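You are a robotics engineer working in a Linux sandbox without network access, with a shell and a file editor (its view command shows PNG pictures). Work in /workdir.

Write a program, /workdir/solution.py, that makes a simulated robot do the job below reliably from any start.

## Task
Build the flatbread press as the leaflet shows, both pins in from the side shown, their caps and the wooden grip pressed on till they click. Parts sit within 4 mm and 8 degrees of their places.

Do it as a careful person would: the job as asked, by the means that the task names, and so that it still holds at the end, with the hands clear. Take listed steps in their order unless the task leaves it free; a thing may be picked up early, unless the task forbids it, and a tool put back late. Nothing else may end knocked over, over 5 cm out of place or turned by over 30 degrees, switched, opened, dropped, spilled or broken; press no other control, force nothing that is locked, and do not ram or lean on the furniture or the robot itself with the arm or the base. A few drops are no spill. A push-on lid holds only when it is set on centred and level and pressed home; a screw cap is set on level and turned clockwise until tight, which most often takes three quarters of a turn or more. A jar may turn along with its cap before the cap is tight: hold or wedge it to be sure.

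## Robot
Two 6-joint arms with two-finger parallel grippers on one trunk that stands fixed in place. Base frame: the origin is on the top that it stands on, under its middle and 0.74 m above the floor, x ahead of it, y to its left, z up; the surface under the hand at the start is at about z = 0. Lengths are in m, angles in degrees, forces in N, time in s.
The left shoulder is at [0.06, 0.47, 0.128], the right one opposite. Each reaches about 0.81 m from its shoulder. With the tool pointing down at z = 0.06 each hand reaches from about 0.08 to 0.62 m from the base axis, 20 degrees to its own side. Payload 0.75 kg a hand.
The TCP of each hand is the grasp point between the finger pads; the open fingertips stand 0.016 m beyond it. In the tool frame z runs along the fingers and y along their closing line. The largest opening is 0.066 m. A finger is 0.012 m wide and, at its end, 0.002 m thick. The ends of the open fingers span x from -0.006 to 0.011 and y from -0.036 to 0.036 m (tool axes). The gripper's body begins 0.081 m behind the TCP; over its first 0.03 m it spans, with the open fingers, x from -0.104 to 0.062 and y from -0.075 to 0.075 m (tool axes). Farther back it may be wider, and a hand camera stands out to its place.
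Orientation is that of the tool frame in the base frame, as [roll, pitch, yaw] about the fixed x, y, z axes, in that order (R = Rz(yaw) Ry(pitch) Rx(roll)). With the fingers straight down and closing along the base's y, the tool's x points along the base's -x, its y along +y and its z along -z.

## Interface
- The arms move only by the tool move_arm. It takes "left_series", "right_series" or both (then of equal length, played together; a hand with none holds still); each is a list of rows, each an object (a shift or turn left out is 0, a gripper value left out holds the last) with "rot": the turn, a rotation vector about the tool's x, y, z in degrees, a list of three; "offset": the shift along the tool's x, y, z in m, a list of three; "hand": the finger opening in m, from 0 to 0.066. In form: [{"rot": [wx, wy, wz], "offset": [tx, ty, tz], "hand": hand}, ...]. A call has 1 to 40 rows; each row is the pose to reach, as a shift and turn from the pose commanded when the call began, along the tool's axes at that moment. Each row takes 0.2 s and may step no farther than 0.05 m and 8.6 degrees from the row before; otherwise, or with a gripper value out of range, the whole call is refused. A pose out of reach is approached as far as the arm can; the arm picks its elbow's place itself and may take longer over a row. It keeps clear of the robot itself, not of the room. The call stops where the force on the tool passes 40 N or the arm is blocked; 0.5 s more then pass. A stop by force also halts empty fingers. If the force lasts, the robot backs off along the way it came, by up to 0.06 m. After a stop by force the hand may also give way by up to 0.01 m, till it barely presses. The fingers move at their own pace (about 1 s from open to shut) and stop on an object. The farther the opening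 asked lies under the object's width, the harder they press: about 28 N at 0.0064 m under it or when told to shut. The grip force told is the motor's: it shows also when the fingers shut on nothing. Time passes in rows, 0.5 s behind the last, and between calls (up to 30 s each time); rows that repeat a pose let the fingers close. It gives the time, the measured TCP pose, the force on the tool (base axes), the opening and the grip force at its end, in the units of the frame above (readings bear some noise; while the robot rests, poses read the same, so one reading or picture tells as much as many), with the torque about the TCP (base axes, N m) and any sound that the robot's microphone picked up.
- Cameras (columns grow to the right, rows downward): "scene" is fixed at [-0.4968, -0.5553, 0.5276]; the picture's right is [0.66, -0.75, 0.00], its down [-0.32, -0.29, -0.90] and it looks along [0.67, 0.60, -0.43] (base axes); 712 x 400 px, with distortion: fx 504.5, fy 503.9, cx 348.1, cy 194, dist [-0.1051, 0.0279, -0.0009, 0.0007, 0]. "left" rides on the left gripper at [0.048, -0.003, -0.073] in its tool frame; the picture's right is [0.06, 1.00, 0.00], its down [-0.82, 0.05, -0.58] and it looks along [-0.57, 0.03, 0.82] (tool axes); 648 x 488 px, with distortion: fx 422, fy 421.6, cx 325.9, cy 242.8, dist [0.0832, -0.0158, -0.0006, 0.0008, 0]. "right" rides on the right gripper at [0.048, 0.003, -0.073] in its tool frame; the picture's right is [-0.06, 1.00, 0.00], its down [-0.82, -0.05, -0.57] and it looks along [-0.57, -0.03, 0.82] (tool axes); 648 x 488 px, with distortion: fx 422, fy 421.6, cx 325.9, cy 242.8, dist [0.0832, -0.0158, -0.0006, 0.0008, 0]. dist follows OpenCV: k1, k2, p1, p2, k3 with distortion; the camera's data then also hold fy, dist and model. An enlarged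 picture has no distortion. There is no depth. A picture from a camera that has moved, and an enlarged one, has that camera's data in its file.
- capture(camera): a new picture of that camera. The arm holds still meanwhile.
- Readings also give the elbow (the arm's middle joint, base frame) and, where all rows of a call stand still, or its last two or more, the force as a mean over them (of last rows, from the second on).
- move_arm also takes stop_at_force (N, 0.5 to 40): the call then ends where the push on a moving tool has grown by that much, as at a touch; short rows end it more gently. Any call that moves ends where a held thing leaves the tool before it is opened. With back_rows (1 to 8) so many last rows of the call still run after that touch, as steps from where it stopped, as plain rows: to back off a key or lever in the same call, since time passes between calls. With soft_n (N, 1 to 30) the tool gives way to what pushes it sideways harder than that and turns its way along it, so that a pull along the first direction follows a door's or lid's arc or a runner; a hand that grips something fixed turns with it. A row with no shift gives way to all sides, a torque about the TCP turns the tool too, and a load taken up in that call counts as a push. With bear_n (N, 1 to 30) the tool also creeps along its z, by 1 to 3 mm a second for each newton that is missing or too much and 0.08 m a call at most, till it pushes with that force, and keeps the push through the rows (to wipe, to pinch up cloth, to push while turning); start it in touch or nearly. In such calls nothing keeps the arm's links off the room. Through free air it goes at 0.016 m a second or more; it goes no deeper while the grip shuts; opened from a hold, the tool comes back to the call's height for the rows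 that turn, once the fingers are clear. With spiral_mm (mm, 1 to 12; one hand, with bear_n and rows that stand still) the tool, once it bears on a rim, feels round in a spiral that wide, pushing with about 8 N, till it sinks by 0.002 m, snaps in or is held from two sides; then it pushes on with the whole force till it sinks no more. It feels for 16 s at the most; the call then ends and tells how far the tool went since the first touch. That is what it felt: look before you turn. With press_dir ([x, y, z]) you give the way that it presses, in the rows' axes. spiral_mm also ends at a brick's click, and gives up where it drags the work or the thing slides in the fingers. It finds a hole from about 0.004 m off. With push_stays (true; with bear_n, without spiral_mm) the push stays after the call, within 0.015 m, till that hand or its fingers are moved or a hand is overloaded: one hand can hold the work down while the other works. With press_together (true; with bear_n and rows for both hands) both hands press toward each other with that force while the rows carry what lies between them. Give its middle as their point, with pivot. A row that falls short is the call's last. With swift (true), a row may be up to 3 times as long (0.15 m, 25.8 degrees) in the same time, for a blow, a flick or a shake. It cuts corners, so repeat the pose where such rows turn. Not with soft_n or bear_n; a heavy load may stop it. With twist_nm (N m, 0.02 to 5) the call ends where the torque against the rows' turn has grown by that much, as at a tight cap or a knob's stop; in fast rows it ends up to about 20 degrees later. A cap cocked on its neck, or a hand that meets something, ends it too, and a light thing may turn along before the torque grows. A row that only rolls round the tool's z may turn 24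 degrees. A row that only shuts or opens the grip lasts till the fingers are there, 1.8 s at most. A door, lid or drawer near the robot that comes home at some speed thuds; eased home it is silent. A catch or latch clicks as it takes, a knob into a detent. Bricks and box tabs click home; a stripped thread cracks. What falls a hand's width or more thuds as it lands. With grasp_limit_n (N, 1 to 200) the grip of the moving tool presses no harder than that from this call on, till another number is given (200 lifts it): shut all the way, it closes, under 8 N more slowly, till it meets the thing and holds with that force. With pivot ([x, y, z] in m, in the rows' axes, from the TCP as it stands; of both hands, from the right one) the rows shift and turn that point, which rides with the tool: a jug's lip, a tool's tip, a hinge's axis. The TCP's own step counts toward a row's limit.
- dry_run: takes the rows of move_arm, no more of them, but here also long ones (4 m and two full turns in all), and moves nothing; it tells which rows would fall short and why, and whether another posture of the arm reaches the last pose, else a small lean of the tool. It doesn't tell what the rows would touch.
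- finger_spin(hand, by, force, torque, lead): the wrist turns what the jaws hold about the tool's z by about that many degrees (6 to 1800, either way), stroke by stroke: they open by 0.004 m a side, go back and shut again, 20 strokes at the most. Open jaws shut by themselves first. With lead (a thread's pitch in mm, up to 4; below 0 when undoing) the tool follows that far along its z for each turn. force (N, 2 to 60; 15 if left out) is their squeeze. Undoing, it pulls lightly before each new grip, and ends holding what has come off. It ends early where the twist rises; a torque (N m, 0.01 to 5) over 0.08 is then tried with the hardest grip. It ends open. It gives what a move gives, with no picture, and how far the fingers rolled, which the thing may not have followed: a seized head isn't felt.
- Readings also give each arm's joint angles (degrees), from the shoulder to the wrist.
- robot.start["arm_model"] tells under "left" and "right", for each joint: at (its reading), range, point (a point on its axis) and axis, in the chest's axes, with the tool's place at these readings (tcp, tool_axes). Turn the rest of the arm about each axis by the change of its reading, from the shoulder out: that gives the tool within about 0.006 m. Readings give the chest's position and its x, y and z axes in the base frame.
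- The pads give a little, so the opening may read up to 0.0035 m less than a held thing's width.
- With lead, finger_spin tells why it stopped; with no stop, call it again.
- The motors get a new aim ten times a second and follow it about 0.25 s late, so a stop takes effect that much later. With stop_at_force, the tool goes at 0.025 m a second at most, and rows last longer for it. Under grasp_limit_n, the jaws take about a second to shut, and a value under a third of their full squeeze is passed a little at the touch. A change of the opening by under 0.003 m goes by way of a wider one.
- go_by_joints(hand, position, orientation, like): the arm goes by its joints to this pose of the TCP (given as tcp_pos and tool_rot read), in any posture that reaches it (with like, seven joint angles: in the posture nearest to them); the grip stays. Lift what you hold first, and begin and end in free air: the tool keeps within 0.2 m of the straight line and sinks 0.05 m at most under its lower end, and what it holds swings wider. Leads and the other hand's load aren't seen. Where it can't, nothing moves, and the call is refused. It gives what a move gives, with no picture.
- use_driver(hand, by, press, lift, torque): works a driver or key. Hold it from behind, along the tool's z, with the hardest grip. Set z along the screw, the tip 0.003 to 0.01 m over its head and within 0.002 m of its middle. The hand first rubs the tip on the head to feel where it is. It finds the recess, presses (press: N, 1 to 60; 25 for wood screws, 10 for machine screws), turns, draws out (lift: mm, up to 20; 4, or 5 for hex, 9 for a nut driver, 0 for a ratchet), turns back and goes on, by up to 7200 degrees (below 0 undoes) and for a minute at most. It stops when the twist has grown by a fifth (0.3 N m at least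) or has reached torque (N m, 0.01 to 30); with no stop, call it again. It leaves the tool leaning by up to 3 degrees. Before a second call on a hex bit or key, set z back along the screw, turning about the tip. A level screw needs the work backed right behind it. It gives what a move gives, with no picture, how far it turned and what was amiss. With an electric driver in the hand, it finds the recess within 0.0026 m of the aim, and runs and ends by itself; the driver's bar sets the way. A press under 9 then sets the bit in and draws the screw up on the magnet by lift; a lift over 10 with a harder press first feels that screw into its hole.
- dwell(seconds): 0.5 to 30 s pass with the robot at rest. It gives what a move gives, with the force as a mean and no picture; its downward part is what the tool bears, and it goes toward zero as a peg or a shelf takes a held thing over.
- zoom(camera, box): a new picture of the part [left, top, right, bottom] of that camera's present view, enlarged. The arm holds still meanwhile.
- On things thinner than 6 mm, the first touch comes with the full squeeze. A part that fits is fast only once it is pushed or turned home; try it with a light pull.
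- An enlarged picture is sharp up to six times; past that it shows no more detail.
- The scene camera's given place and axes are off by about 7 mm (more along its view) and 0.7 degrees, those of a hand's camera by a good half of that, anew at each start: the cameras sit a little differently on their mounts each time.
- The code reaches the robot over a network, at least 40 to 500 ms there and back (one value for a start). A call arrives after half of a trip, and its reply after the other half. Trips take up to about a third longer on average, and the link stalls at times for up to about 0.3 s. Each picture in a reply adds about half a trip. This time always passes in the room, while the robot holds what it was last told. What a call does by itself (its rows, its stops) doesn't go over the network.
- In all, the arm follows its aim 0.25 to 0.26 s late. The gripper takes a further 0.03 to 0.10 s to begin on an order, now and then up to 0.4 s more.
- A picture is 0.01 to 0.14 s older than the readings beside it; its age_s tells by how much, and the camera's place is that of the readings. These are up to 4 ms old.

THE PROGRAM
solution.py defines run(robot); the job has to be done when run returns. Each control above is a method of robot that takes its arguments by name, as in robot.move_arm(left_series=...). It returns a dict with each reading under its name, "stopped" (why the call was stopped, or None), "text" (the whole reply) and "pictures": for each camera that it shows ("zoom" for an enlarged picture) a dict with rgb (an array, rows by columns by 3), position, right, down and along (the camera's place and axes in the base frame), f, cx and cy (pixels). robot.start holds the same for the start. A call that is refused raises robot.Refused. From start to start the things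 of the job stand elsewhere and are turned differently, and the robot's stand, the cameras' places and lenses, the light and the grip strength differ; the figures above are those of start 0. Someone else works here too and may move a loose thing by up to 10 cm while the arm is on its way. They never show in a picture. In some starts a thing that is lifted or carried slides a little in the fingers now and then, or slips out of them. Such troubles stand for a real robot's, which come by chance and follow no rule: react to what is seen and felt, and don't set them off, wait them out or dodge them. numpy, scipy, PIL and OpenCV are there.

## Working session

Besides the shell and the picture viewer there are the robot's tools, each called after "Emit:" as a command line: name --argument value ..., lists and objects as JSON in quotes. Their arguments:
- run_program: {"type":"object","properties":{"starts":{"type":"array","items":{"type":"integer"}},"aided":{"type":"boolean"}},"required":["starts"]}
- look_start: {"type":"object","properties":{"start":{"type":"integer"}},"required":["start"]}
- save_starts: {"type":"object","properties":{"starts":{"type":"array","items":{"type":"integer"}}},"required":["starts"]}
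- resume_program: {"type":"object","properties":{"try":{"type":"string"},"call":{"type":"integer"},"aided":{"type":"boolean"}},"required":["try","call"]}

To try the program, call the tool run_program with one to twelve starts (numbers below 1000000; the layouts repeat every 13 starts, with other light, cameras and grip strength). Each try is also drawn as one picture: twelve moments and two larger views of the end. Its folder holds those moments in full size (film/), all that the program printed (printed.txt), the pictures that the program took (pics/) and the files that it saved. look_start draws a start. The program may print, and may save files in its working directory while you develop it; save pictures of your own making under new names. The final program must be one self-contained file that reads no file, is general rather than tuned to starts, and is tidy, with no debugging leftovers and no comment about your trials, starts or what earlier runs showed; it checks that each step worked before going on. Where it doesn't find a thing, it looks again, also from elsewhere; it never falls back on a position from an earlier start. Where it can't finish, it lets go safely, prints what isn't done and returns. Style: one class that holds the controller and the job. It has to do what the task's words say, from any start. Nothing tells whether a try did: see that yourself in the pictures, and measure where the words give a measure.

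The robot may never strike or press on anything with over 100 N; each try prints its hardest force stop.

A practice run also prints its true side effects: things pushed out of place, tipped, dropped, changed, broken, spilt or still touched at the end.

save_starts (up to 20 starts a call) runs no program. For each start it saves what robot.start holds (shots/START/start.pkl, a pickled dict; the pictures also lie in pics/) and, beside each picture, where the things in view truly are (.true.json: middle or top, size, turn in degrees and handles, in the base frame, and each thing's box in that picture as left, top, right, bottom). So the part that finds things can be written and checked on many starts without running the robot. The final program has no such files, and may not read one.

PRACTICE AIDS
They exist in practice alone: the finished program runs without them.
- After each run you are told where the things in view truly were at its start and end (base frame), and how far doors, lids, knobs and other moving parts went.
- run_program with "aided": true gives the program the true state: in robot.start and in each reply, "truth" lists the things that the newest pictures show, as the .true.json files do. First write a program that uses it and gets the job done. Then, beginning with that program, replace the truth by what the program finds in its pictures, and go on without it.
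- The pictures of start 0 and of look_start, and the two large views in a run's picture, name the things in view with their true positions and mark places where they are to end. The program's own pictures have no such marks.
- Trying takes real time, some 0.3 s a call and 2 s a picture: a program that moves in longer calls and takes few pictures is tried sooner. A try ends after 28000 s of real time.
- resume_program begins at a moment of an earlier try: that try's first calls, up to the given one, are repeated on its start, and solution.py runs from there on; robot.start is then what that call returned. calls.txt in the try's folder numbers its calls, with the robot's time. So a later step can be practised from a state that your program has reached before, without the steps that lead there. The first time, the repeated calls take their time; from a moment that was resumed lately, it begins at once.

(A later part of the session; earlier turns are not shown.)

```bash
cd /workdir; cat src/e_move.py
```

```text
class PressBuilder:
    """Moves the two arms, keeps track of the parts, and takes the leaflet's steps in their order."""

    def __init__(self, robot):
        self.robot, self.random = robot, np.random.default_rng(0)
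        self.arms = []
        for hand in ("left", "right"):
            chain = make_chain(robot.start, hand)
            mount = inv(chain.tool) @ camera_pose(robot.start["pictures"][hand])
            self.arms.append(Bag(hand=hand, chain=chain, joints=chain.at, aim=chain.at, offsets=np.zeros(6), fix=EYE,
                                 told_mounts=[mount], mount=mount, opening=OPEN, load=None, hold=None, bias=EYE, drag=None))
        self.stand = stand_shape([arm.chain for arm in self.arms])
        self.places = {"leaflet": shift(310)}    # till it is seen, the far side of the table is left to the leaflet
        self.floor = 0.07                        # and till the parts are seen, the hands stay over all of them
        self.views, self.table, self.mounted, self.lost, self.heard = [], None, [], {}, ""
        self.read(robot.start)

    # ------------------------------------------------------------ the arms

    def read(self, reply):
        for arm in self.arms:
            rough = np.array(reply[arm.hand + "_joint angles"])[arm.chain.used] * DEG
            arm.told = read_pose(reply, arm.hand)
            weights = 1 / spread(1, 1)
            J = weights[:, None] * jacobian(arm.chain, rough)
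            miss = weights * to_twist(inv(forward(arm.chain, rough)[0]) @ arm.told)
            arm.joints = rough + np.linalg.solve(J.T @ J + np.eye(6) / DEG ** 2, J.T @ miss)
            arm.width, arm.force = reply[arm.hand + "_grip_width"] / MM, np.array(reply[arm.hand + "_contact_force"])
        self.time = reply["t"]
        self.heard += "".join(line for line in reply["text"].splitlines() if line.startswith("heard"))
        return reply

    def other(self, arm):
        return self.arms[arm is self.arms[0]]

    def tool(self, arm, joints=None):
        """Where the hand truly is at these joint readings."""
        return forward(arm.chain, (arm.joints if joints is None else joints) + arm.offsets)[0] @ arm.fix

    def solve(self, arm, goals, near=None):
        """Joint readings for true poses of the hand, and the degrees of freedom left there (below 0: out of reach)."""
        goals = np.asarray(goals) @ inv(arm.fix)
        joints, found = solve_joints(arm.chain, goals, first_guess(arm.chain, goals) if near is None else near + arm.offsets)
        return joints - arm.offsets, np.where(found, freedom(arm.chain, joints - arm.offsets), -99)

    def limbs(self, arm, joints, opening):
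        """The shapes of an arm with their poses; the fingers and their load come first."""
        tool, links = forward(arm.chain, joints + arm.offsets)
        tool = tool @ arm.fix
        load = [(kind(arm.load).form, tool @ arm.hold)] if arm.load else []
        return [(finger_shape(round(opening)), tool)] + load + [(GRIPPER, tool)] + [(bone, links[k]) for k, bone in arm.chain.bones]

    def clearance(self, arm, joints, opening=None, slack=0, touch=(), skip=(), partner=None):
        """Free millimetres round the arm in each posture; fingers and load get some slack, and may touch some things."""
        limbs = self.limbs(arm, np.atleast_2d(joints), arm.width if opening is None else opening)
        points = np.concatenate([apply(T, form.skin) for form, T in limbs], 1)
        tips = np.arange(points.shape[1]) < sum(len(form.skin) for form, _ in limbs[:2 if arm.load else 1])
        other = self.other(arm)
        things = [("robot", *limb) for limb in [(self.stand, EYE)] + (self.limbs(other, other.joints, other.width) if partner is None else partner)]
        things += [(name, kind(name).form, T) for name, T in self.places.items() if name not in (arm.load, *skip)]
        flat = points.reshape(-1, 3)
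        gaps = [("table", flat[:, 2] - self.floor)] + [(name, gap(form, T, flat)) for name, form, T in things]
        return np.min([free.reshape(points.shape[:2]) / MM + tips * (99 if name in touch else slack) for name, free in gaps], (0, 2))

    def send(self, aims, pace=30, rest=0, **options):
        """Leads the motors' aims along paths of joint angles, given as (arm, path); pace is in mm for each row."""
        tracks = []
        for arm, path in aims:
            path = np.vstack([arm.aim, path])
            poses = forward(arm.chain, path)[0]
            distance, angle = apart(poses[:-1], poses[1:])
            tracks.append((arm, path, np.r_[0, np.cumsum(np.maximum(distance / pace, angle / min(7, pace)) + 1e-9)]))
        count = int(max(marks[-1] for _, _, marks in tracks)) + 1
        shares = np.minimum(np.arange(1, count + rest + 1) / count, 1)
        for chunk in np.array_split(shares, len(shares) // 41 + 1):
            series = {}
            for arm, path, marks in tracks:
                steps = np.array([np.interp(chunk * marks[-1], marks, column) for column in path.T]).T
                twists = to_twist(inv(forward(arm.chain, arm.aim)[0]) @ forward(arm.chain, steps)[0])
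                series[arm.hand + "_series"] = [{"offset": v[:3].tolist(), "rot": (v[3:] / DEG).tolist(),
                                                 "hand": float(arm.opening * MM)} for v in twists]
                arm.aim = steps[-1]
            reply = self.read(self.robot.move_arm(**series, **options))
            if reply["stopped"]:
                for arm, _ in aims:
                    arm.aim = arm.joints
                return False
        return True

    def follow(self, arm, path, pace=30, **options):
        """Takes the joints along a path, with the aim led ahead by the joints' play."""
        lead, aims = arm.aim - arm.joints, []
        for before, joints in zip(np.vstack([arm.joints, path]), path):
            lead = np.clip(lead + (joints - before) * PLAY / (0.08 * DEG), -PLAY, PLAY)
            aims.append(joints + lead)
        done, arm.drag = self.send([(arm, np.array(aims))], pace, **options), None
        arm.aim = arm.joints + np.clip(arm.aim - arm.joints, -PLAY, PLAY)
        return done

    def trace(self, arm, poses, joints):
        """The joint path through a row of poses, or None where it leaves the arm's reach."""
        path = []
        for T in poses:
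            joints, free = self.solve(arm, T, joints)
            if free < -6:
                return None
            path.append(joints)

    def glide(self, arm, goal, pace=15, **options):
        """Moves the hand straight to a pose."""
        start = self.tool(arm)
        twist = to_twist(inv(start) @ goal)
        count = int(max(apart(start, goal)) / 8) + 1
        path = self.trace(arm, [start @ from_twist(twist * k / count) for k in range(1, count + 1)], arm.joints)
        if path is None:
            raise RuntimeError(f"the {arm.hand} hand can't reach where it has to go")
        return self.follow(arm, path, pace, **options)

    def inch(self, arm, point, goal):
        """One fine step that brings a point of the hand toward a place.

        Each joint's lead and play are kept as a cloud of guesses, which every step's outcome narrows.
        """
        if arm.drag is None:
            play = PLAY * np.exp(self.random.normal(0.12, 0.25, (500, 6)))
            lead = play * np.clip((arm.aim - arm.joints) / PLAY + self.random.normal(0, 0.4, play.shape), -1, 1)
            arm.drag = Bag(play=play, offset=lead - arm.aim + arm.joints, joints=arm.joints, time=self.time)
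        drag, aimed = arm.drag, forward(arm.chain, arm.aim)[0]
        lead, here = drag.offset + arm.aim - arm.joints, apply(self.tool(arm), point)
        per_shift = inv(jacobian(arm.chain, arm.aim))[:, :3] @ aimed[:3, :3].T * MM
        per_turn = (apply(self.tool(arm, arm.joints + 1e-4 * np.eye(6)), [point])[:, 0] - here) / 1e-4 / MM
        step = (goal - here) / MM
        for scatter in (6, 2.5, 1, 0.4):
            steps = step + np.vstack([np.zeros(3), self.random.normal(0, scatter, (300, 3))])
            turns = yielded(lead[:60] + (steps @ per_shift.T)[:, None], drag.play[:60], 1.2)
            misses = turns.mean(1) @ per_turn - (goal - here) / MM
            step = steps[np.argmin((misses ** 2).sum(1) + 0.4 * turns.var(1) @ (per_turn ** 2).sum(1) + 3e-4 * (steps ** 2).sum(1))]
        before, aim = arm.joints, solve_joints(arm.chain, shift(*step) @ aimed, arm.aim)[0]
        done = self.send([(arm, aim[None])])
        surprise = (arm.joints - before - yielded(drag.offset + aim - before, drag.play, 1.2)) / (np.array([3, 3, 7, 5, 7, 5]) * 0.01 * DEG)
        for j, weights in enumerate((1 + surprise.T ** 2 / 6) ** -3.5):
            kept = self.random.choice(len(weights), len(weights), p=weights / weights.sum())
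            drag.offset[:, j], drag.play[:, j] = drag.offset[kept, j], drag.play[kept, j]
        drag.offset += self.random.normal(0, 0.025 * DEG, lead.shape)
        drag.play *= np.exp(self.random.normal(0, 0.03, lead.shape))
        return done

    def settle(self, arm, goal, within=1.0, point=np.zeros(3), tries=10):
        """Moves straight to a pose, and corrects till a point of the hand is within so many mm of its place."""
        for attempt in range(tries):
            distance, angle = apart(self.tool(arm) @ pose(point), goal @ pose(point))
            if attempt < 2 and (distance > 6 or angle > 1.0):
                done = self.glide(arm, goal, rest=1)
            elif distance > within:
                done = self.inch(arm, point, apply(goal, point))
            else:
                return True
            if not done:
                break
        return False

    def rise(self, arm, height, pace=20):
        return self.glide(arm, shift(z=height) @ self.tool(arm), pace)

    def set_fingers(self, arm, opening, **options):
        arm.opening = min(opening, OPEN)
        self.send([(arm, arm.aim[None])], **options)

    def routes(self, arm, goal):
        """Ways to a posture as rows of corners, from the plainest to ever wider detours."""
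        def raised(joints, height):
            lifted, free = self.solve(arm, shift(z=height) @ self.tool(arm, joints), joints)
            return lifted if free > 0 else joints
        yield [goal]
        for first, last in ((50, 0), (0, 50), (50, 50), (110, 50), (50, 110), (120, 120)):
            yield [raised(arm.joints, first), raised(goal, last), goal]
        for width in np.linspace(5, 35, 60):
            first, last = raised(arm.joints, self.random.uniform(0, 120)), raised(goal, self.random.uniform(0, 120))
            middle = (first + last) / 2 + (self.random.normal(size=6) * (1, 0.6, 0.6, 0.3, 0.5, 2) - (0, 0.5, 0, 0, 0, 0)) * width * DEG
            if freedom(arm.chain, middle) > 0:
                yield [first, middle, last, goal]

    def travel(self, arm, goal, opening=None):
        """Takes the arm to a posture by a way that keeps clear of all that is known."""
        if opening is not None and opening < arm.opening:
            self.set_fingers(arm, opening)
        for _ in range(3):
            need = min(22, self.clearance(arm, [arm.joints, goal]).min()) - 3
            best = (-np.inf, None)
            for corners in self.routes(arm, goal):
                free = self.clearance(arm, between(np.array([arm.joints, *corners]), 2.5)).min()
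                best = max(best, (free, corners), key=lambda option: option[0])
                if free >= need:
                    break
            if best[0] < min(need, 6):
                break
            corners = [b for a, b in zip([arm.joints] + best[1], best[1]) if np.abs(b - a).max() > 1e-4]
            if all(self.follow(arm, between(np.array([arm.joints, corner]))[1:], 22 if arm.load else 35, rest=1) for corner in corners):
                if opening is not None and opening > arm.opening:
                    self.set_fingers(arm, opening)
                return
            self.check_load(arm)
            self.rise(arm, 20)
        raise RuntimeError(f"the {arm.hand} arm finds no clear way")

    def check_load(self, arm):
        if arm.load and arm.width < kind(arm.load).width - 7:
            name, arm.load = arm.load, None
            self.lost[name] = apply(self.tool(arm), PAD[:3, 3]) * (1, 1, 0)
            raise RuntimeError(f"the {name} slipped out of the fingers")

    def choose(self, arm, goals, costs, need=20, test=None, **how):
        """Of many poses of the hand, the index and posture of a cheap one that is in reach and clear; or None."""
        joints, free = self.solve(arm, goals)
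        costs = costs + np.maximum(0, 20 - free) / 10 + np.abs(joints - arm.joints).max(1) / (400 * DEG)
        order = [k for k in np.argsort(costs) if free[k] > 4]
        for first in range(0, len(order), 12):
            batch = order[first:first + 12]
            for k, free_mm in zip(batch, self.clearance(arm, joints[batch], **how)):
                if free_mm >= need and (test is None or test(k, joints[k])):
                    return k, joints[k]
        return None

    def park(self, arm):
        """Raises the hand and takes it to its own side."""
        x, y, _ = arm.chain.points[0]
        spots = list(product((0.22, 0.16), (0.1, 0, -0.1), (0.2, 0.26)))
        goals = [pose((x + ahead, y - np.sign(y) * inward, z)) @ pointing(-60 * np.sign(y)) for ahead, inward, z in spots]
        found = self.choose(arm, goals, np.arange(len(goals)) * 0.3, need=30)
        if found:
            self.travel(arm, found[1])

    # ------------------------------------------------------------ looking

    def shoot(self, arm, target=None, span=None):
        """A view from the hand's camera; with a target, enlarged to a span in mm around it."""
        picture = None
        if target is not None:
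            lens = make_view(self.robot.start["pictures"][arm.hand], arm.hand, arm.mount)
            point = apply(inv(self.tool(arm) @ arm.mount), target)
            size = np.array(lens.size)
            half = size / size[1] * max(lens.focal[0] * span * MM / 2 / max(point[2], 0.03), size[1] / 8)
            if half[1] < 0.42 * size[1]:
                centre = np.clip(project(lens, point), half, size - half)
                box = np.r_[centre - half, centre + half].round().astype(int).tolist()
                picture = self.robot.zoom(camera=arm.hand, box=box)["pictures"]["zoom"]
        if picture is None:
            picture = self.robot.capture(camera=arm.hand)["pictures"][arm.hand]
        camera = camera_pose(picture)
        if len(arm.told_mounts) < 12:
            arm.told_mounts.append(inv(arm.told) @ camera)
        arm.joints = solve_joints(arm.chain, camera @ inv(from_twist(to_twist(np.array(arm.told_mounts)).mean(0))), arm.joints)[0]
        return make_view(picture, arm.hand, arm.mount, arm=arm, joints=arm.joints, width=arm.width, told=camera)

    def face(self, arm, target, distance, wish, test=None):
        """Brings the hand's camera to look at a point, from about a wished (heading or headings, tilt)."""
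        stances = np.array(list(product(range(-180, 180, 15), (-25, -10, 5, 20, 35), (1, 1.25))))
        ray = apply(arm.mount, [(0, -0.18 * far * distance, far * distance) for far in stances[:, 2]])
        goals = np.array([pose(target) @ pointing(heading, tilt) @ pose(-point) for (heading, tilt, _), point in zip(stances, ray)])
        costs = np.abs(wrap(stances[:, :1] - wish[0])).min(1) / 30 + np.abs(stances[:, 1] - wish[1]) / 20 + 4 * stances[:, 2]
        found = self.choose(arm, goals, costs, need=25, test=test, opening=None if arm.load else OPEN)
        if found:
            self.travel(arm, found[1], None if arm.load else OPEN)
        return bool(found)
```

```bash
cd /workdir; cat src/f_look.py src/g_hold.py
```

```text
    def camera(self, view):
        return self.tool(view.arm, view.joints) @ view.mount

    def screens(self, view):
        """What the hand that took a view hides of it."""
        return [(view.rig, finger_shape(round(view.width)), 1.5 * MM)]

    def hunt(self, view, name, place, turns, radius, loose=spread(1, 0.25), least=0.3):
        """Seeks a part near a place in a view, turned by any of the given angles and shifted by up to a radius in mm.

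        Gives the share of its outline that is in sight and that matches, and its pose as seen from the hand.
        """
        part, tool, best = kind(name), self.tool(view.arm, view.joints), None
        middle, pivot = np.array(part.middle) * MM, shift(*part.middle)
        scale = view.focal[0] * MM / max(apply(inv(tool @ view.mount) @ place, middle)[2], 0.05)
        grain = max(1 / scale, np.clip(part.size / 80, 0.7, 2.5))
        maps, view.bodies = edge_maps(view, grain * scale), [(name, part.form, None)] + self.screens(view)
        fingers = [(finger_shape(round(view.width)), inv(view.mount), 1.5 * MM)]
        ties = [(view.rig, None, tool, loose)]
        for reach in (radius, 4 * grain):
            camera, scored = tool @ view.mount, []
            for angle in turns:
                guess = place @ pivot @ turn("z", angle) @ inv(pivot)
                edge = outline(part.form, view, inv(camera) @ guess, fingers, 100)
                if edge.share > least:
                    slide, score = best_slide(maps, grain * scale, edge, reach * scale)
                    centre = apply(guess, middle)
                    moved = onto_level(view, camera, project(view, apply(inv(camera), centre)) + slide, centre[2])[0][0]
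                    scored.append((score * edge.share ** 0.3, pose(moved - centre) @ guess))
            starts = []
            for angle in (0, 160, 9, 9):
                starts += [guess for _, guess in sorted(scored, key=lambda entry: -entry[0])
                           if all(apart(guess, other)[1] > angle for other in starts)][:1]
            for guess in starts:
                fit = fit_poses({view.rig: camera @ inv(view.mount), name: guess}, [view], ties + [(name, None, guess, LYING)],
                                np.array([4, 2.5, 1.5, 0.8]) * grain)
                seen = inv(fit.poses[view.rig]) @ fit.poses[name]
                share = outline(part.form, view, inv(view.mount) @ seen, fingers).share
                if best is None or fit.match[name] * share ** 0.2 > best.match * best.share ** 0.2:
                    best = Bag(match=fit.match[name], share=share, seen=seen, place=self.tool(view.arm, view.joints) @ seen)
                    tool, place = fit.poses[view.rig], fit.poses[name]
            if best is None or best.match < 0.35:
                break
        return best

    def spot(self, view, name, loose=spread(1, 0.25)):
        """All the places at which a view shows a part of this kind, wherever they are."""
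        part = kind(name)
        finds = [self.hunt(view, name, on_table(x, y, 0, part.level * MM) @ shift(-part.middle[0]),
                           range(0, 360, 4 if part.size > 100 else 10), 6 + part.size / 6, loose)
                 for x, y, _ in patches(view, self.camera(view), part)]
        return sorted((find for find in finds if find and find.match > part.match and find.share > 0.55), key=lambda find: -find.match)

    def gauge_camera(self, arm, views):
        """Finds how the camera sits on the hand, from the fingers' outlines at several openings."""
        for view in views:
            view.bodies = [("fingers", fingertip_shape(view.width), None)]
        ties = [(arm.hand, None, EYE, spread(0.01, 0.01)), ("fingers", None, EYE, spread(5, 0.25))]
        best = None
        for depth, aside, ahead in product((0, -6, 6), (0, -4, 4), (0, -3, 3)):
            fit = fit_poses({arm.hand: EYE, "fingers": shift(ahead - 0.7 * depth, aside, depth)}, views, ties, (8, 5, 3, 2, 1))
            best = fit if best is None or fit.match["fingers"] > best.match["fingers"] else best
            if best.match["fingers"] > 0.95:
                break
        if best.match["fingers"] > 0.88:
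            arm.mount = inv(best.poses["fingers"]) @ arm.mount
        return best.match["fingers"] > 0.88

    def gauge_joints(self, sights):
        """Finds the errors of the joints' readings from sights (view, base as seen from the hand); gives the worst miss."""
        told = {arm.hand: from_twist(to_twist(np.array(arm.told_mounts)).mean(0)) for arm in self.arms}
        for view, _ in sights:
            view.joints = solve_joints(view.arm.chain, view.told @ inv(told[view.rig]), view.joints)[0]

        def misses(x):
            for arm, mine in zip(self.arms, x[:24].reshape(2, 12)):
                arm.offsets, arm.fix = mine[:6], from_twist(mine[6:])
            self.places["base"] = base = on_table(x[24], x[25], x[26] / DEG)
            errors = [to_twist(inv(base) @ self.tool(view.arm, view.joints) @ seen) / spread(0.8, 0.3) for view, seen in sights]
            return np.r_[np.ravel(errors), x[:24] / np.tile(np.r_[np.ones(6) * 3 * DEG, spread(1.5, 0.6)], 2)]

        base = self.places["base"]
        x = least_squares(misses, np.r_[np.zeros(24), base[:2, 3], yaw_of(base) * DEG], loss="soft_l1", f_scale=2, x_scale=0.01).x
        return np.abs(misses(x)[:-24]).reshape(-1, 6).max(1)

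    def look_for_base(self, arm, round_):
        """Gauges the hand's camera over the middle of the table, and finds the base from there."""
        side = np.sign(arm.chain.points[0, 1])
        gauged = False
        for x, y, heading in ((0.19, 0.04, -90), (0.2, -0.06, -60), (0.17, 0.14, -120), (0.26, 0.04, -30), (0.1, 0.1, -150)):
            if self.face(arm, (x, y * side, 0), 0.36, ((heading + 25 * round_) * side, -10)):
                views = [self.shoot(arm)]
                if not gauged:
                    self.set_fingers(arm, 24, rest=3)
                    gauged = self.gauge_camera(arm, views + [self.shoot(arm)])
                    views[0].mount = arm.mount
                finds = self.spot(views[0], "base", spread(10, 4)) if gauged else []
                if finds and finds[0].match > 0.78:
                    self.places["base"] = finds[0].place
                    return views[0], finds[0].seen
        raise RuntimeError("the base is not found")

    def calibrate(self):
        """Looks at the base from many postures of both arms, to learn where the hands truly are."""
        for round_ in range(3):
            sights = []
            for arm in self.arms:
                side = np.sign(arm.chain.points[0, 1])
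                sights.append(self.look_for_base(arm, round_))
                for heading, tilt, distance in ((-15, -10, 0.28), (-50, 5, 0.26), (-90, -25, 0.26), (-125, 20, 0.27),
                                                (-165, -10, 0.28), (-75, 20, 0.3), (-140, -10, 0.3), (-35, -10, 0.3)):
                    if sum(view.arm is arm for view, _ in sights) < 6 and self.face(
                            arm, apply(self.places["base"], (0, 0, 0.03)), distance, (heading * side, tilt)):
                        view = self.shoot(arm)
                        self.views.append(view)
                        for find in self.spot(view, "base", spread(8, 3))[:1]:
                            if find.match > 0.78:
                                sights.append((view, find.seen))
                                self.places["base"] = find.place
                self.park(arm)
            misses = self.gauge_joints(sights)
            good = [sight for sight, miss in zip(sights, misses) if miss < 3.5]
            if all(sum(view.arm is arm for view, _ in good) >= 5 for arm in self.arms):
                self.gauge_joints(good)
                return
        raise RuntimeError("the views of the base don't agree")

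    def note(self, name, finds):
        """Enters found parts under the names of their kind that have no place yet."""
        for find in finds:
            known = [T for other, T in self.places.items() if other.split()[-1] == name]
            wanted = [other for other in PARTS if other.split()[-1] == name and other not in self.places]
            centre = apply(find.place, np.array(kind(name).middle) * MM)
            clear = all(gap(kind(other).form, self.places[other], centre[None] + (0, 0, 0.004))[0] > 0
                        for other in ("leaflet", "rest", "base") if other in self.places and other != name and (name, other) != ("pin", "rest"))
            if wanted and clear and self.on_top(centre) and all(norm(T[:2, 3] - find.place[:2, 3]) > 0.017 for T in known):
                self.places[wanted[0]] = find.place

    def on_top(self, points, margin=0.0):
        """Whether points lie over the table, by a margin."""
        return (np.atleast_2d(points)[:, :2] @ self.table[:, :2].T + self.table[:, 2]).max() < -margin

    def stations(self, arm):
        """Points of the table on an arm's side that a search looks at, each with a heading."""
        side = np.sign(arm.chain.points[0, 1])
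        return [((x, y * side, 0), heading * side) for x, y, heading in (
            (0.27, 0.19, -20), (0.22, 0.34, -75), (0.04, 0.27, -100), (0.12, 0.16, -90),
            (0.16, 0.27, 20), (0.02, 0.14, -150), (0.33, 0.3, -120), (0.2, 0.02, -90), (0.08, 0.3, -30))]

    def survey(self):
        """Maps the table, the leaflet's stand and all the loose parts."""
        fresh = []
        for arm in self.arms:
            for target, heading in self.stations(arm)[:4]:
                if self.face(arm, target, 0.33, (heading, -10)):
                    fresh.append(self.shoot(arm))
            self.park(arm)
        bare = np.max([bare_table(view, self.camera(view)) for view in self.views + fresh], 0).astype(np.float32)
        self.table = ConvexHull(TABLE_GRID[cv2.morphologyEx(bare, cv2.MORPH_OPEN, np.ones((5, 5))) > 0.5][:, :2]).equations
        self.places["leaflet"] = leaflet_place(bare)
        for name in ("plate", "lever", "pin", "cap", "grip"):
            finds = [find for view in fresh for find in self.spot(view, name)]
            self.note(name, sorted(finds, key=lambda find: -find.match * find.share))
            if name == "pin":
                self.search("low pin")
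                self.search("high pin")
                first, second = self.places["low pin"], self.places["high pin"]
                self.places["rest"] = on_table(*(first + second)[:2, 3] / 2, yaw_of(first + second), 0.016)
        for name in PARTS:
            self.search(name)
        self.floor = 0.0

    def search(self, name, near=None):
        """Looks from place after place for a part whose place isn't known, first round where it was last."""
        spots = [(arm, *station) for arm in self.arms for station in self.stations(arm)[::-1]]
        if near is not None:
            arm = min(self.arms, key=lambda arm: norm(arm.chain.points[0] - near) + bool(arm.load))
            spots.sort(key=lambda spot: (spot[0] is not arm, norm(near - spot[1])))
            spots = [(arm, near, heading) for heading in (-60 * np.sign(arm.chain.points[0, 1]), -130 * np.sign(arm.chain.points[0, 1]))] + spots
        for arm, target, heading in spots:
            if name in self.places:
                return
            if not arm.load and self.face(arm, target, 0.3, (heading, -10)):
                self.note(name.split()[-1], self.spot(self.shoot(arm), name))
        if name not in self.places:
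            raise RuntimeError(f"the {name} is not found")

    def inspect(self, arm, name):
        """Takes a close, whole look at a loose part, and finds it anew if it has gone."""
        part = kind(name)
        for attempt in range(6):
            place = self.places[name]
            centre = apply(place, np.array(part.middle) * MM)
            lens = make_view(self.robot.start["pictures"][arm.hand], arm.hand, arm.mount)

            def whole(_, joints):
                camera = inv(self.tool(arm, joints) @ arm.mount)
                screens = [(finger_shape(OPEN), inv(arm.mount), 4 * MM), (self.stand, camera, 0)]
                return outline(part.form, lens, camera @ place, screens, 80).share > (0.97 if attempt < 3 else 0.8)

            across = 90 if part.size > 100 else 0
            heading = min((yaw_of(place) + across + flip + 25 * (attempt % 3) * (-1) ** attempt for flip in (0, 180)),
                          key=lambda h: abs(wrap(h + 70 * np.sign(arm.chain.points[0, 1]))))
            if not self.face(arm, centre, 0.16 + part.size * 0.45 * MM, (heading, 5), whole):
                continue
            view = self.shoot(arm, centre, part.size + 55)
            find = self.hunt(view, name, place, range(0, 360, 4 if part.size > 100 else 10), 14 + part.size / 8)
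            if find and find.match > part.match and find.share > 0.8:
                self.places[name] = find.place
                if name.split()[-1] not in ("cap", "grip"):
                    return
                half = np.max(part.form.skin[:, 0]) / MM
                bored = shows_bore(view, find.seen, half)
                if bored is not None:
                    if (bored > 4) != ((inv(find.seen) @ view.mount)[0, 3] > 0):
                        self.places[name] = find.place @ turn("z", 180)
                    return
            else:
                del self.places[name]
                self.search(name, centre)
        raise RuntimeError(f"the {name} can't be made out")

    def watch(self, arm, focus, span, helper=None):
        """Fits the press and what the hands hold to close pictures of a point; all places then hold for this arm as it reads."""
        eyes = [arm] + ([helper] if helper else [])
        views = [self.shoot(eye, apply(inv(eye.bias), focus), span) for eye in eyes]
        base, press = self.places["base"], ["base"] + self.mounted
        poses = {name: self.places[name] for name in press}
        ties = [("base", None, on_table(*base[:2, 3], yaw_of(base)), spread((10, 10, 0.5), (0.3, 0.3, 4)))]
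        ties += [(name, *MATES[name], handling(name).play) for name in self.mounted]
        bodies, needed = [(name, kind(name).form, None) for name in press], ["base"]
        for hand in self.arms:
            poses[hand.hand] = hand.bias @ self.tool(hand)
            ties.append((hand.hand, None, self.tool(hand), spread(3, 0.5)))
            bodies.append((hand.hand, finger_shape(round(hand.width)), 1.5 * MM))
            if hand.load and hand in eyes:
                poses[hand.load] = poses[hand.hand] @ hand.hold
                ties.append((hand.load, hand.hand, hand.hold, spread((2, 0.7, 2), (1, 4, 1.5))))
                bodies.append((hand.load, kind(hand.load).form, None))
                needed.append(hand.load)
        for view in views:
            view.bodies = bodies
        fit = self.fit_scene(poses, views, ties, needed)
        frame = self.tool(arm) @ inv(fit.poses[arm.hand])
        for name in press:
            self.places[name] = frame @ fit.poses[name]
        for hand in eyes:
            hand.bias = frame @ fit.poses[hand.hand] @ inv(self.tool(hand))
            if hand.load:
                hand.hold = inv(fit.poses[hand.hand]) @ fit.poses[hand.load]
        return fit.match

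    def fit_scene(self, poses, views, ties, needed):
        """Fits all poses; where a needed one matches badly, it tries again with that one set off at random."""
        fit = fit_poses(poses, views, ties, (5, 3, 2, 1.2, 0.7))
        for attempt in range(12):
            worst = min(needed, key=fit.match.get)
            if fit.match[worst] > 0.76 - 0.015 * attempt:
                return fit
            start = dict(fit.poses if attempt % 2 else poses)
            if worst == "base":
                pivot = start["base"]
                moved = pivot @ from_twist(self.random.normal(0, spread((5, 5, 0), (0, 0, 3))) * (attempt > 0)) @ inv(pivot)
                start.update({name: moved @ start[name] for name in ["base"] + self.mounted})
            else:
                pivot = start[worst] @ shift(*handling(worst).pads)
                start[worst] = pivot @ from_twist(self.random.normal(0, spread((4, 0, 3), (0, 7, 0))) * (attempt > 0)) @ inv(pivot) @ start[worst]
            other = fit_poses(start, views, ties, (10, 7, 5, 3, 2, 1.2, 0.7))
            fit = max(fit, other, key=lambda option: sum(option.match[name] for name in needed))
        raise RuntimeError(f"the {worst} isn't seen where it should be")

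    # ------------------------------------------------------------ holding

    def access(self, arm, name, grasps, place=None):
        """How freely the hand gets at a part with each grasp: in mm of room, or half degrees of the joints."""
        hands = (self.places[name] if place is None else place) @ np.array(grasps)
        joints, free = self.solve(arm, np.concatenate([hands, hands @ shift(z=-40)]))
        skip = (name, "rest") if "pin" in name else (name,)
        room = self.clearance(arm, joints, min(kind(name).width + 18, OPEN), 6, ("table",), skip, [])
        return np.minimum(2 * free, room).reshape(2, -1).min(0)

    def take(self, arm, name, chosen):
        """Closes the fingers on a part that stands or lies still; tells whether it was there and is held."""
        part, back = kind(name), shift(z=-40)
        opening = min(part.width + 18, OPEN)
        self.travel(arm, self.solve(arm, self.places[name] @ chosen @ back)[0], OPEN)
        self.settle(arm, self.places[name] @ chosen @ back, 3)
        view = self.shoot(arm, apply(self.places[name] @ chosen, PAD[:3, 3]), min(part.size + 30, 130))
        find = self.hunt(view, name, self.places[name], (-6, -3, 0, 3, 6), 9, least=0.1)
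        if not find or find.match < part.match:
            return False
        self.places[name] = find.place
        arm.opening = opening
        self.settle(arm, find.place @ chosen @ shift(z=-26), 1.5)
        self.settle(arm, find.place @ chosen, 0.8)
        hold = inv(self.tool(arm)) @ find.place
        self.set_fingers(arm, 0)
        if abs(arm.width - part.width + 1) > 3.5:
            self.set_fingers(arm, opening)
            self.glide(arm, self.tool(arm) @ back)
            return False
        arm.load, arm.hold = name, shift(y=-apply(hold, apply(chosen, PAD[:3, 3]))[1] / MM) @ hold
        return True

    def relax(self, *arms):
        """Brings the aims back to where the joints are, so that the hands neither push nor creep."""
        self.send([(arm, arm.joints[None]) for arm in arms], 6, rest=1)

    def release(self, arm):
        """Opens the fingers, and draws the hand back."""
        self.places[arm.load] = self.tool(arm) @ arm.hold
        self.set_fingers(arm, arm.width + 14)
        arm.load = None
        self.glide(arm, self.tool(arm) @ shift(z=-40))

    def lean(self, arm, joints, push, point=PAD[:3, 3]):
        """How far the aim must lead the soft joints for a point of the hand to push with a force (N, base axes)."""
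        force = self.tool(arm, joints)[:3, :3].T @ push
        return jacobian(arm.chain, joints).T @ np.r_[force, np.cross(point, force)] / STIFFNESS

    def haul(self, arm, end, turned, driven):
        """Turns or drives the base, which the hand holds by a fork."""
        start = self.tool(arm) @ arm.hold
        start = on_table(*start[:2, 3], yaw_of(start))
        poses = np.array([start @ stroke(end, turned * s, driven * s) @ inv(arm.hold) for s in np.linspace(0, 1, 13)])
        path = self.trace(arm, poses[1:], arm.joints)
        if path is not None:
            pushes = unit(np.diff(apply(poses, PAD[None, :3, 3])[:, 0], axis=0)) * (4 if turned else 14)
            self.send([(arm, path + [self.lean(arm, joints, push) for joints, push in zip(path, pushes)])], 6, rest=2)
            self.relax(arm)
```

```bash
cd /workdir; cat src/h_site.py src/i_steps.py
```

```text
    # ------------------------------------------------------------ where the press is built

    def worker(self, name):
        """The arm that mounts a part: the caps and the plate are left to the arm on the far side from the pins."""
        pins = self.arms[int(self.places["rest"][1, 3] < 0)]
        return self.other(pins) if name == "plate" or "cap" in name else pins

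    def margins(self, arm, name, bases, hands, opening, held=None):
        """For each place of the base and each pose of the hand at it, how freely the arm gets there when it is a part's turn."""
        joints, free = self.solve(arm, (bases[:, None] @ hands).reshape(-1, 4, 4))
        ghost = Bag(**{**vars(arm), "load": None if held is None else name, "hold": held})
        for batch in np.array_split(np.flatnonzero(free > 0), (free > 0).sum() // 200 + 1):
            if len(batch):
                room = self.clearance(ghost, joints[batch], opening, 8, ("table",), PARTS[:PARTS.index(name) + 1], [])
                free[batch] = np.minimum(2 * free[batch], room)
        return free.reshape(len(bases), -1)

    def ways(self, name, bases, grasps):
        """The margins with which a part can be mounted, for each place of the base, each grasp and each roll."""
        arm, how, result = self.worker(name), handling(name), []
        seats = np.array([SEATS[name] @ turn("x", roll) for roll in how.rolls])
        if "cap" in name:
            braces = np.array([SEATS[MATES[name][0]] @ brace for _, brace in BRACES])
            backed = self.margins(self.other(arm), name, bases, braces, NARROW)
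        for chosen in grasps:
            ends = [self.margins(arm, name, bases, seats @ short_of(name, distance) @ chosen, kind(name).width, inv(chosen))
                    for distance in (0, how.mouth + 14)]
            if "cap" in name:
                between_hands = np.array([gap(GRIPPER, hand, apply(braces, GRIPPER.skin).reshape(-1, 3)).reshape(len(braces), -1).min(1)
                                          for hand in seats @ chosen]) / MM
                ends.append(np.minimum(backed[:, None], 1.5 * between_hands).max(2))
            result.append(np.min(ends, 0))
        return np.stack(result, 1)

    def rate(self, bases, least=0):
        """The margins with which all that is left can be mounted at places of the base; those under the least are rough."""
        rating = np.full(len(bases), 26.0)
        for name in ("high pin", "low pin", "grip", "lever", "plate", "high cap", "low cap"):
            alive = rating > least
            if alive.any() and name not in self.mounted:
                grasps = grasps_of(name)[{"pin": slice(2, 3), "cap": slice(1, 2)}.get(name.split()[-1], slice(4))]
                rating[alive] = np.minimum(rating[alive], self.ways(name, bases[alive], grasps).max((1, 2)))
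        return rating

    def distances(self, height):
        """A function that tells how many mm points lie from the nearest thing, the press aside, that reaches a height."""
        grid = np.mgrid[-60:120, -90:90].transpose(1, 2, 0).reshape(-1, 2) * 5 * MM
        things = [(self.stand, EYE)] + [(kind(name).form, T) for name, T in self.places.items() if name not in ("base", *self.mounted)]
        free = np.min([gap(form, T, np.c_[grid, np.full(len(grid), height)]) for form, T in things], 0) > 3 * MM
        table = 5 * cv2.distanceTransform(free.reshape(180, 180).astype(np.uint8), cv2.DIST_L2, cv2.DIST_MASK_PRECISE)
        return lambda points: sample(table, (points[..., 1::-1] - grid[0, ::-1]) / (5 * MM))

    def elbow_room(self, distances, bases, overhang=-60):
        """Free mm round the base at each of its places, which must also keep it on the table."""
        points = apply(bases, np.array([(0, 0, 0), (FORK, 0, 0), (-FORK, 0, 0)]) * MM)
        edge = -(points[..., :2] @ self.table[:, :2].T + self.table[:, 2]).max(-1) / MM
        return np.minimum(distances(points) - (80, 24, 24), edge - (60, overhang, overhang)).min(1)

    def sites(self):
        """The nearest places of the base that suit the job even if they are missed a little, and their margin."""
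        bases = np.array([on_table(x, y, yaw) for x in np.arange(0.14, 0.31, 0.02) for y in np.arange(-0.12, 0.13, 0.02)
                          for yaw in range(0, 360, 10)])
        bases = bases[np.argsort(np.sum(apart(self.places["base"], bases), 0))]
        room = self.elbow_room(self.distances(0.012), bases, 5)
        misses = np.array([shift(x, y) @ turn("z", yaw) for x, y, yaw in ((6, 6, 4), (6, -6, -4), (-6, 6, -4), (-6, -6, 4))])
        for least in (22, 15, 8):
            roomy, found = bases[room > least + 4], []
            for batch in np.array_split(roomy, len(roomy) // 80 + 1):
                good = batch[self.rate(batch, least) > least][:8]
                shaken = self.rate((good[:, None] @ misses).reshape(-1, 4, 4), least - 4)
                found += list(good[shaken.reshape(-1, 4).min(1) > least - 4])
                if len(found) > 7:
                    break
            if len(found) > 1:
                return np.array(found), least
        raise RuntimeError("there is no room to build the press")

    def strokes_to(self, sites, barred):
        """A cheap row of strokes (fork, degrees, mm) that drags the base to one of the sites, not begun by a barred fork."""
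        low, tall, start = self.distances(0.012), self.distances(0.11), self.places["base"]
        moves = [(end, *move) for end in (1, -1) for move in ((10, 0), (-10, 0), (0, 14), (0, -14))]
        steps, ends = np.array([stroke(*move) for move in moves]), np.array([move[0] for move in moves])
        need, yaws = min(14, self.elbow_room(low, start[None])[0] - 2), np.array([yaw_of(site) for site in sites])
        queue, seen = [(0, 0, 0, start, [])], set()
        while queue:
            _, _, cost, base, done = heappop(queue)
            key = (*(base[:2, 3] / (8 * MM)).round(), round(yaw_of(base) / 10), done and done[-1][0] or 0)
            if key in seen:
                continue
            seen.add(key)
            turns, distance = np.abs(wrap(yaws - yaw_of(base))), norm(sites[:, :2, 3] - base[:2, 3], axis=1) / MM
            if done and ((turns < 6) & (distance < 8)).any():
                return done
            room = self.elbow_room(low, base @ steps)
            forks = (base @ np.concatenate([steps, [EYE] * 8]) @ np.c_[np.r_[ends, ends] * FORK * MM, np.zeros((16, 2)), np.ones(16)][..., None])
            handy = tall(forks[None, :, :, 0]).reshape(2, 8).min(0)
            for k in np.flatnonzero((room > need) & (handy > 72)):
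                if done or ends[k] not in barred:
                    change = 0 if done and done[-1] == moves[k] else 1 if done and done[-1][0] == ends[k] else 5
                    total = cost + 1 + change + max(0, 28 - room[k]) / 8 + max(0, 95 - handy[k]) / 15
                    heappush(queue, (total + 1.5 * np.maximum(turns / 10, distance / 14).min(), len(seen) * 8 + k, total,
                                     base @ steps[k], done + [moves[k]]))
        raise RuntimeError("the base can't be brought to a place where the press can be built")

    def drag(self, strokes):
        """Takes the base by a fork, and does as many of the first strokes as one grasp allows; tells whether it did any."""
        end, best = strokes[0][0], (0,)
        strokes = list(takewhile(lambda move: move[0] == end, strokes))[:8]
        course = np.array(list(accumulate([stroke(*move) for move in strokes], np.matmul, initial=self.places["base"])))
        for arm, heading, tilt in product(self.arms, (0, 180), (0, 15, -15)):
            chosen = grasp((end * FORK, 0, 32 if end > 0 else 48), heading, tilt)
            joints, free = self.solve(arm, course @ chosen)
            room = np.minimum(2 * free, self.clearance(arm, joints, 50, 8, ("table",), ("base",)))
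            count = len(list(takewhile(bool, (room > 10) & (np.abs(np.diff(joints, axis=0, prepend=joints[:1])).max(1) < 1)))) - 1
            if count > 0 and self.access(arm, "base", [chosen])[0] > 8:
                best = max(best, (count + min(room[:count + 1].min(), 30) / 15 - abs(tilt) / 20, count, arm, chosen), key=lambda option: option[0])
        if not best[0]:
            return False
        _, count, arm, chosen = best
        if self.take(arm, "base", chosen):
            for move, same in groupby(strokes[:count]):
                self.haul(arm, end, *np.multiply(move[1:], len(list(same))))
            self.release(arm)
        self.inspect(arm, "base")
        self.park(arm)
        return True

    def set_base(self):
        """Drags the base till it stands where both arms can do all the steps."""
        sites, margin = self.sites()
        barred = []
        for attempt in range(14):
            base = self.places["base"][None]
            if min(self.rate(base)[0], self.elbow_room(self.distances(0.012), base, 0)[0]) > margin * (0.85 - attempt / 30):
                return
            strokes = self.strokes_to(sites, barred)
            barred = [] if self.drag(strokes) else barred + [strokes[0][0]]
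        raise RuntimeError("the base doesn't come to its place")

    # ------------------------------------------------------------ mounting

    def seat(self, name, short=0):
        """Where a part belongs on its mate as that was last seen, or so many mm short of that."""
        return self.places[MATES[name][0]] @ MATES[name][1] @ short_of(name, short)

    def miss(self, name, place):
        """How far the nose of a part at this place is off its seat: in mm along the part's axes, and along its way in."""
        nose = np.array(handling(name).nose) * MM
        error = (apply(inv(self.seat(name)) @ place, nose) - nose) / MM
        return error, -error @ handling(name).axis

    def pick(self, arm, name):
        """Takes a loose part with a grasp that also suits its seat, and lifts it."""
        grasps = grasps_of(name)
        seated = self.ways(name, self.places["base"][None], grasps)[0].max(1)
        for _ in range(5):
            self.inspect(arm, name)
            margins = np.minimum(self.access(arm, name, grasps), seated)
            best = np.argmax(np.minimum(margins, 22) - 2 * np.arange(len(grasps)))
            if margins[best] < 4:
                raise RuntimeError(f"the {name} lies where it can't be taken")
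            if self.take(arm, name, grasps[best]):
                arm.origin = self.places.pop(name)
                self.rise(arm, 45, 10)
                self.check_load(arm)
                return
        raise RuntimeError(f"the {name} can't be picked up")

    def attend(self, helper, arm, roll):
        """Sets the idle hand's camera where it will see the other hand's load go in; gives that hand, or None."""
        name, how = arm.load, handling(arm.load)
        places = np.array([self.seat(name, short) @ roll for short in (0, how.mouth, how.mouth + 28)])
        postures = self.solve(arm, places @ inv(arm.hold))[0]
        limbs = [limb for joints in postures for limb in self.limbs(arm, joints, arm.width)]
        focus = apply(places[1], np.array(how.nose) * MM)

        def sees(_, joints):
            eye = (self.tool(helper, joints) @ helper.mount)[:3, 3]
            screens = [(self.stand, EYE)] + [limb for limb in limbs if limb[0] is not kind(name).form]
            return (self.clearance(helper, joints, OPEN, partner=limbs)[0] > 22
                    and not any(hidden(form, apply(inv(T), eye), apply(inv(T), [focus]), 2 * MM)[0] for form, T in screens))

        headings = yaw_of(places[0]) + how.heading + np.array((90, 120, 140, -90, -120, -140))
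        if any(self.face(helper, focus, distance, (headings, 12), sees) for distance in (0.17, 0.25)):
            self.watch(helper, focus, 150)
            return helper
        return None

    def look(self, arm, helper, span=85):
        """Looks where the load meets its mate, and tells how far it is off its seat."""
        name, how = arm.load, handling(arm.load)
        self.check_load(arm)
        self.watch(arm, apply(self.seat(name, min(how.mouth, 35)), np.array(how.nose) * MM), span, helper)
        return self.miss(name, self.tool(arm) @ arm.hold)

    def nudge(self, arm, short, point):
        """One fine step that brings a point of the load (mm) to where it is when the load is so far short of its seat."""
        point = np.array(point) * MM
        self.inch(arm, apply(arm.hold, point), apply(self.seat(arm.load, short), point))
        return self.miss(arm.load, self.tool(arm) @ arm.hold)

    def centre(self, arm, helper, short, sight):
        """Corrects till the pictures show the nose within sight of its line, about so far short of its seat."""
        looked, (error, _) = True, self.look(arm, helper)
        for attempt in range(16):
            if (np.abs(error) * (1 - np.abs(handling(arm.load).axis)) < np.multiply(sight, 1 + attempt / 30)).all():
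                if looked:
                    return True
                looked, (error, _) = True, self.look(arm, helper)
            else:
                looked, (error, _) = False, self.nudge(arm, short + 0.5 - attempt / 12, handling(arm.load).nose)
        return False

    def line_up(self, arm, helper, roll):
        """Turns the load true, well before its mate, and then brings its nose up to the mouth."""
        name, how = arm.load, handling(arm.load)
        for attempt in range(5):
            self.settle(arm, self.seat(name, how.mouth + 14) @ roll @ inv(arm.hold), 2, apply(arm.hold, np.array(how.nose) * MM))
            self.look(arm, helper, 125)
            distance, angle = apart(self.seat(name, how.mouth + 14) @ roll @ shift(*how.nose), self.tool(arm) @ arm.hold @ shift(*how.nose))
            if distance < 4 and angle < 1.2 + 0.3 * attempt:
                break
        for short in (10, 7, 5, 3.5):
            self.nudge(arm, how.mouth + short, how.nose)
        return self.centre(arm, helper, how.mouth + 2.8, how.sight)

    def slide_in(self, arm, helper):
        """Leads the lined-up load in by small steps; tells whether it got to its stop."""
        how, stalls = handling(arm.load), 0
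        seen = self.miss(arm.load, self.tool(arm) @ arm.hold)[1]
        self.nudge(arm, how.mouth - 2, how.nose)
        while True:
            short = self.look(arm, helper)[1]
            if short < how.stop + 1:
                return True
            stalls, seen = stalls + 1 if short > min(seen - 1.5, how.mouth - 0.7) else 0, short
            if stalls > 1:
                return False
            for _ in range(1 if stalls else 2):
                aim = max(short - 3.7, how.stop)
                short = self.nudge(arm, aim, how.nose if short > how.mouth - 1 else how.tail)[1]
                if short > aim + 1.2 or short < how.stop + 1:
                    break

    def back_out(self, arm):
        """Draws the load back along its way in, till it is clear of its mate."""
        how = handling(arm.load)
        for short in np.arange(self.miss(arm.load, self.tool(arm) @ arm.hold)[1] + 4, how.mouth + 12, 5):
            self.nudge(arm, short, how.tail)

    def brace(self, arm, pin):
        """Sets the fingertips behind a pin's head; gives the point of the hand that bears on it."""
        def hand(k, gap_mm):
            return inv(arm.bias) @ self.seat(pin) @ shift(-self.miss(pin, self.places[pin])[1] - gap_mm) @ BRACES[k][1]

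        joints, free = self.solve(arm, np.array([hand(k, gap_mm) for gap_mm in (0, 25) for k in range(len(BRACES))]))
        room = np.minimum(2 * free, self.clearance(arm, joints, NARROW, 12, (pin,))).reshape(2, -1).min(0)
        k = np.argmax(np.minimum(room, 22) - 0.3 * np.arange(len(BRACES)))
        if room[k] < 5:
            raise RuntimeError(f"the {pin} can't be backed")
        tip = BRACES[k][0]
        self.travel(arm, joints[len(BRACES) + k], NARROW)
        self.settle(arm, hand(k, 14), 2, tip)
        self.look(self.other(arm), arm, 110)
        for gap_mm in (10, 7, 4.5, 2.5, 1):
            self.inch(arm, tip, apply(hand(k, gap_mm), tip))
        return tip

    def press(self, arm, backer, tip, forces):
        """Pushes the load home against the other hand, harder step by step; tells whether it was heard to snap on."""
        way = self.seat(arm.load)[:3, 0]
        pushers = [(arm, arm.hold[:3, 3], way)] + ([(backer, tip, -way)] if backer else [])
        lines = [apply(self.tool(hand), point) for hand, point, _ in pushers]
        self.heard = ""
        for rise in np.diff(forces, prepend=0):
            aims = []
            for (hand, point, push), line_ in zip(pushers, lines):
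                drift = apply(self.tool(hand), point) - line_
                righted = solve_joints(hand.chain, pose(way * (way @ drift) - drift) @ forward(hand.chain, hand.aim)[0], hand.aim)[0]
                aims.append((hand, (righted + self.lean(hand, hand.joints, rise * push, point))[None]))
            if not self.send(aims, 2, rest=1) or any(sound in self.heard for sound in ("snap", "click")):
                break
        self.relax(*[hand for hand, _, _ in pushers])
        return any(sound in self.heard for sound in ("snap", "click"))

    def mount(self, name):
        """Brings one part to its seat, and leaves it there."""
        arm, how = self.worker(name), handling(name)
        idle = self.other(arm)
        arm.bias = idle.bias = EYE
        if not arm.load:
            self.pick(arm, name)
        margins = self.ways(name, self.places["base"][None], [inv(arm.hold)])[0, 0]
        roll = turn("x", how.rolls[np.argmax(np.minimum(margins, 24) - np.abs(how.rolls) / 8)])
        helper = self.attend(idle, arm, roll)
        self.travel(arm, self.solve(arm, self.seat(name, how.mouth + 28) @ roll @ inv(arm.hold))[0])
        for _ in range(5):
            if self.line_up(arm, helper, roll) and self.slide_in(arm, helper):
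                break
            self.back_out(arm)
        else:
            raise RuntimeError(f"the {name} doesn't go in")
        if name in ("plate", "lever"):
            self.centre(arm, helper, how.stop, (0.7, 1.2, 9))
            self.nudge(arm, 0, how.nose)
        elif "cap" in name:
            self.relax(arm)
            tip = self.brace(idle, MATES[name][0])
            snapped = self.press(arm, idle, tip, (3, 6, 8, 10, 12, 14, 16, 18))
            self.glide(idle, pose(self.seat(name)[:3, 0] * 0.02) @ self.tool(idle))
            if not snapped:
                raise RuntimeError(f"the {name} doesn't snap on")
        elif name == "grip":
            return
        self.release(arm)
        self.mounted.append(name)
        self.watch(arm, apply(self.seat(name), np.array(how.nose) * MM), 110, helper)
        self.park(arm)
        self.park(idle)
```

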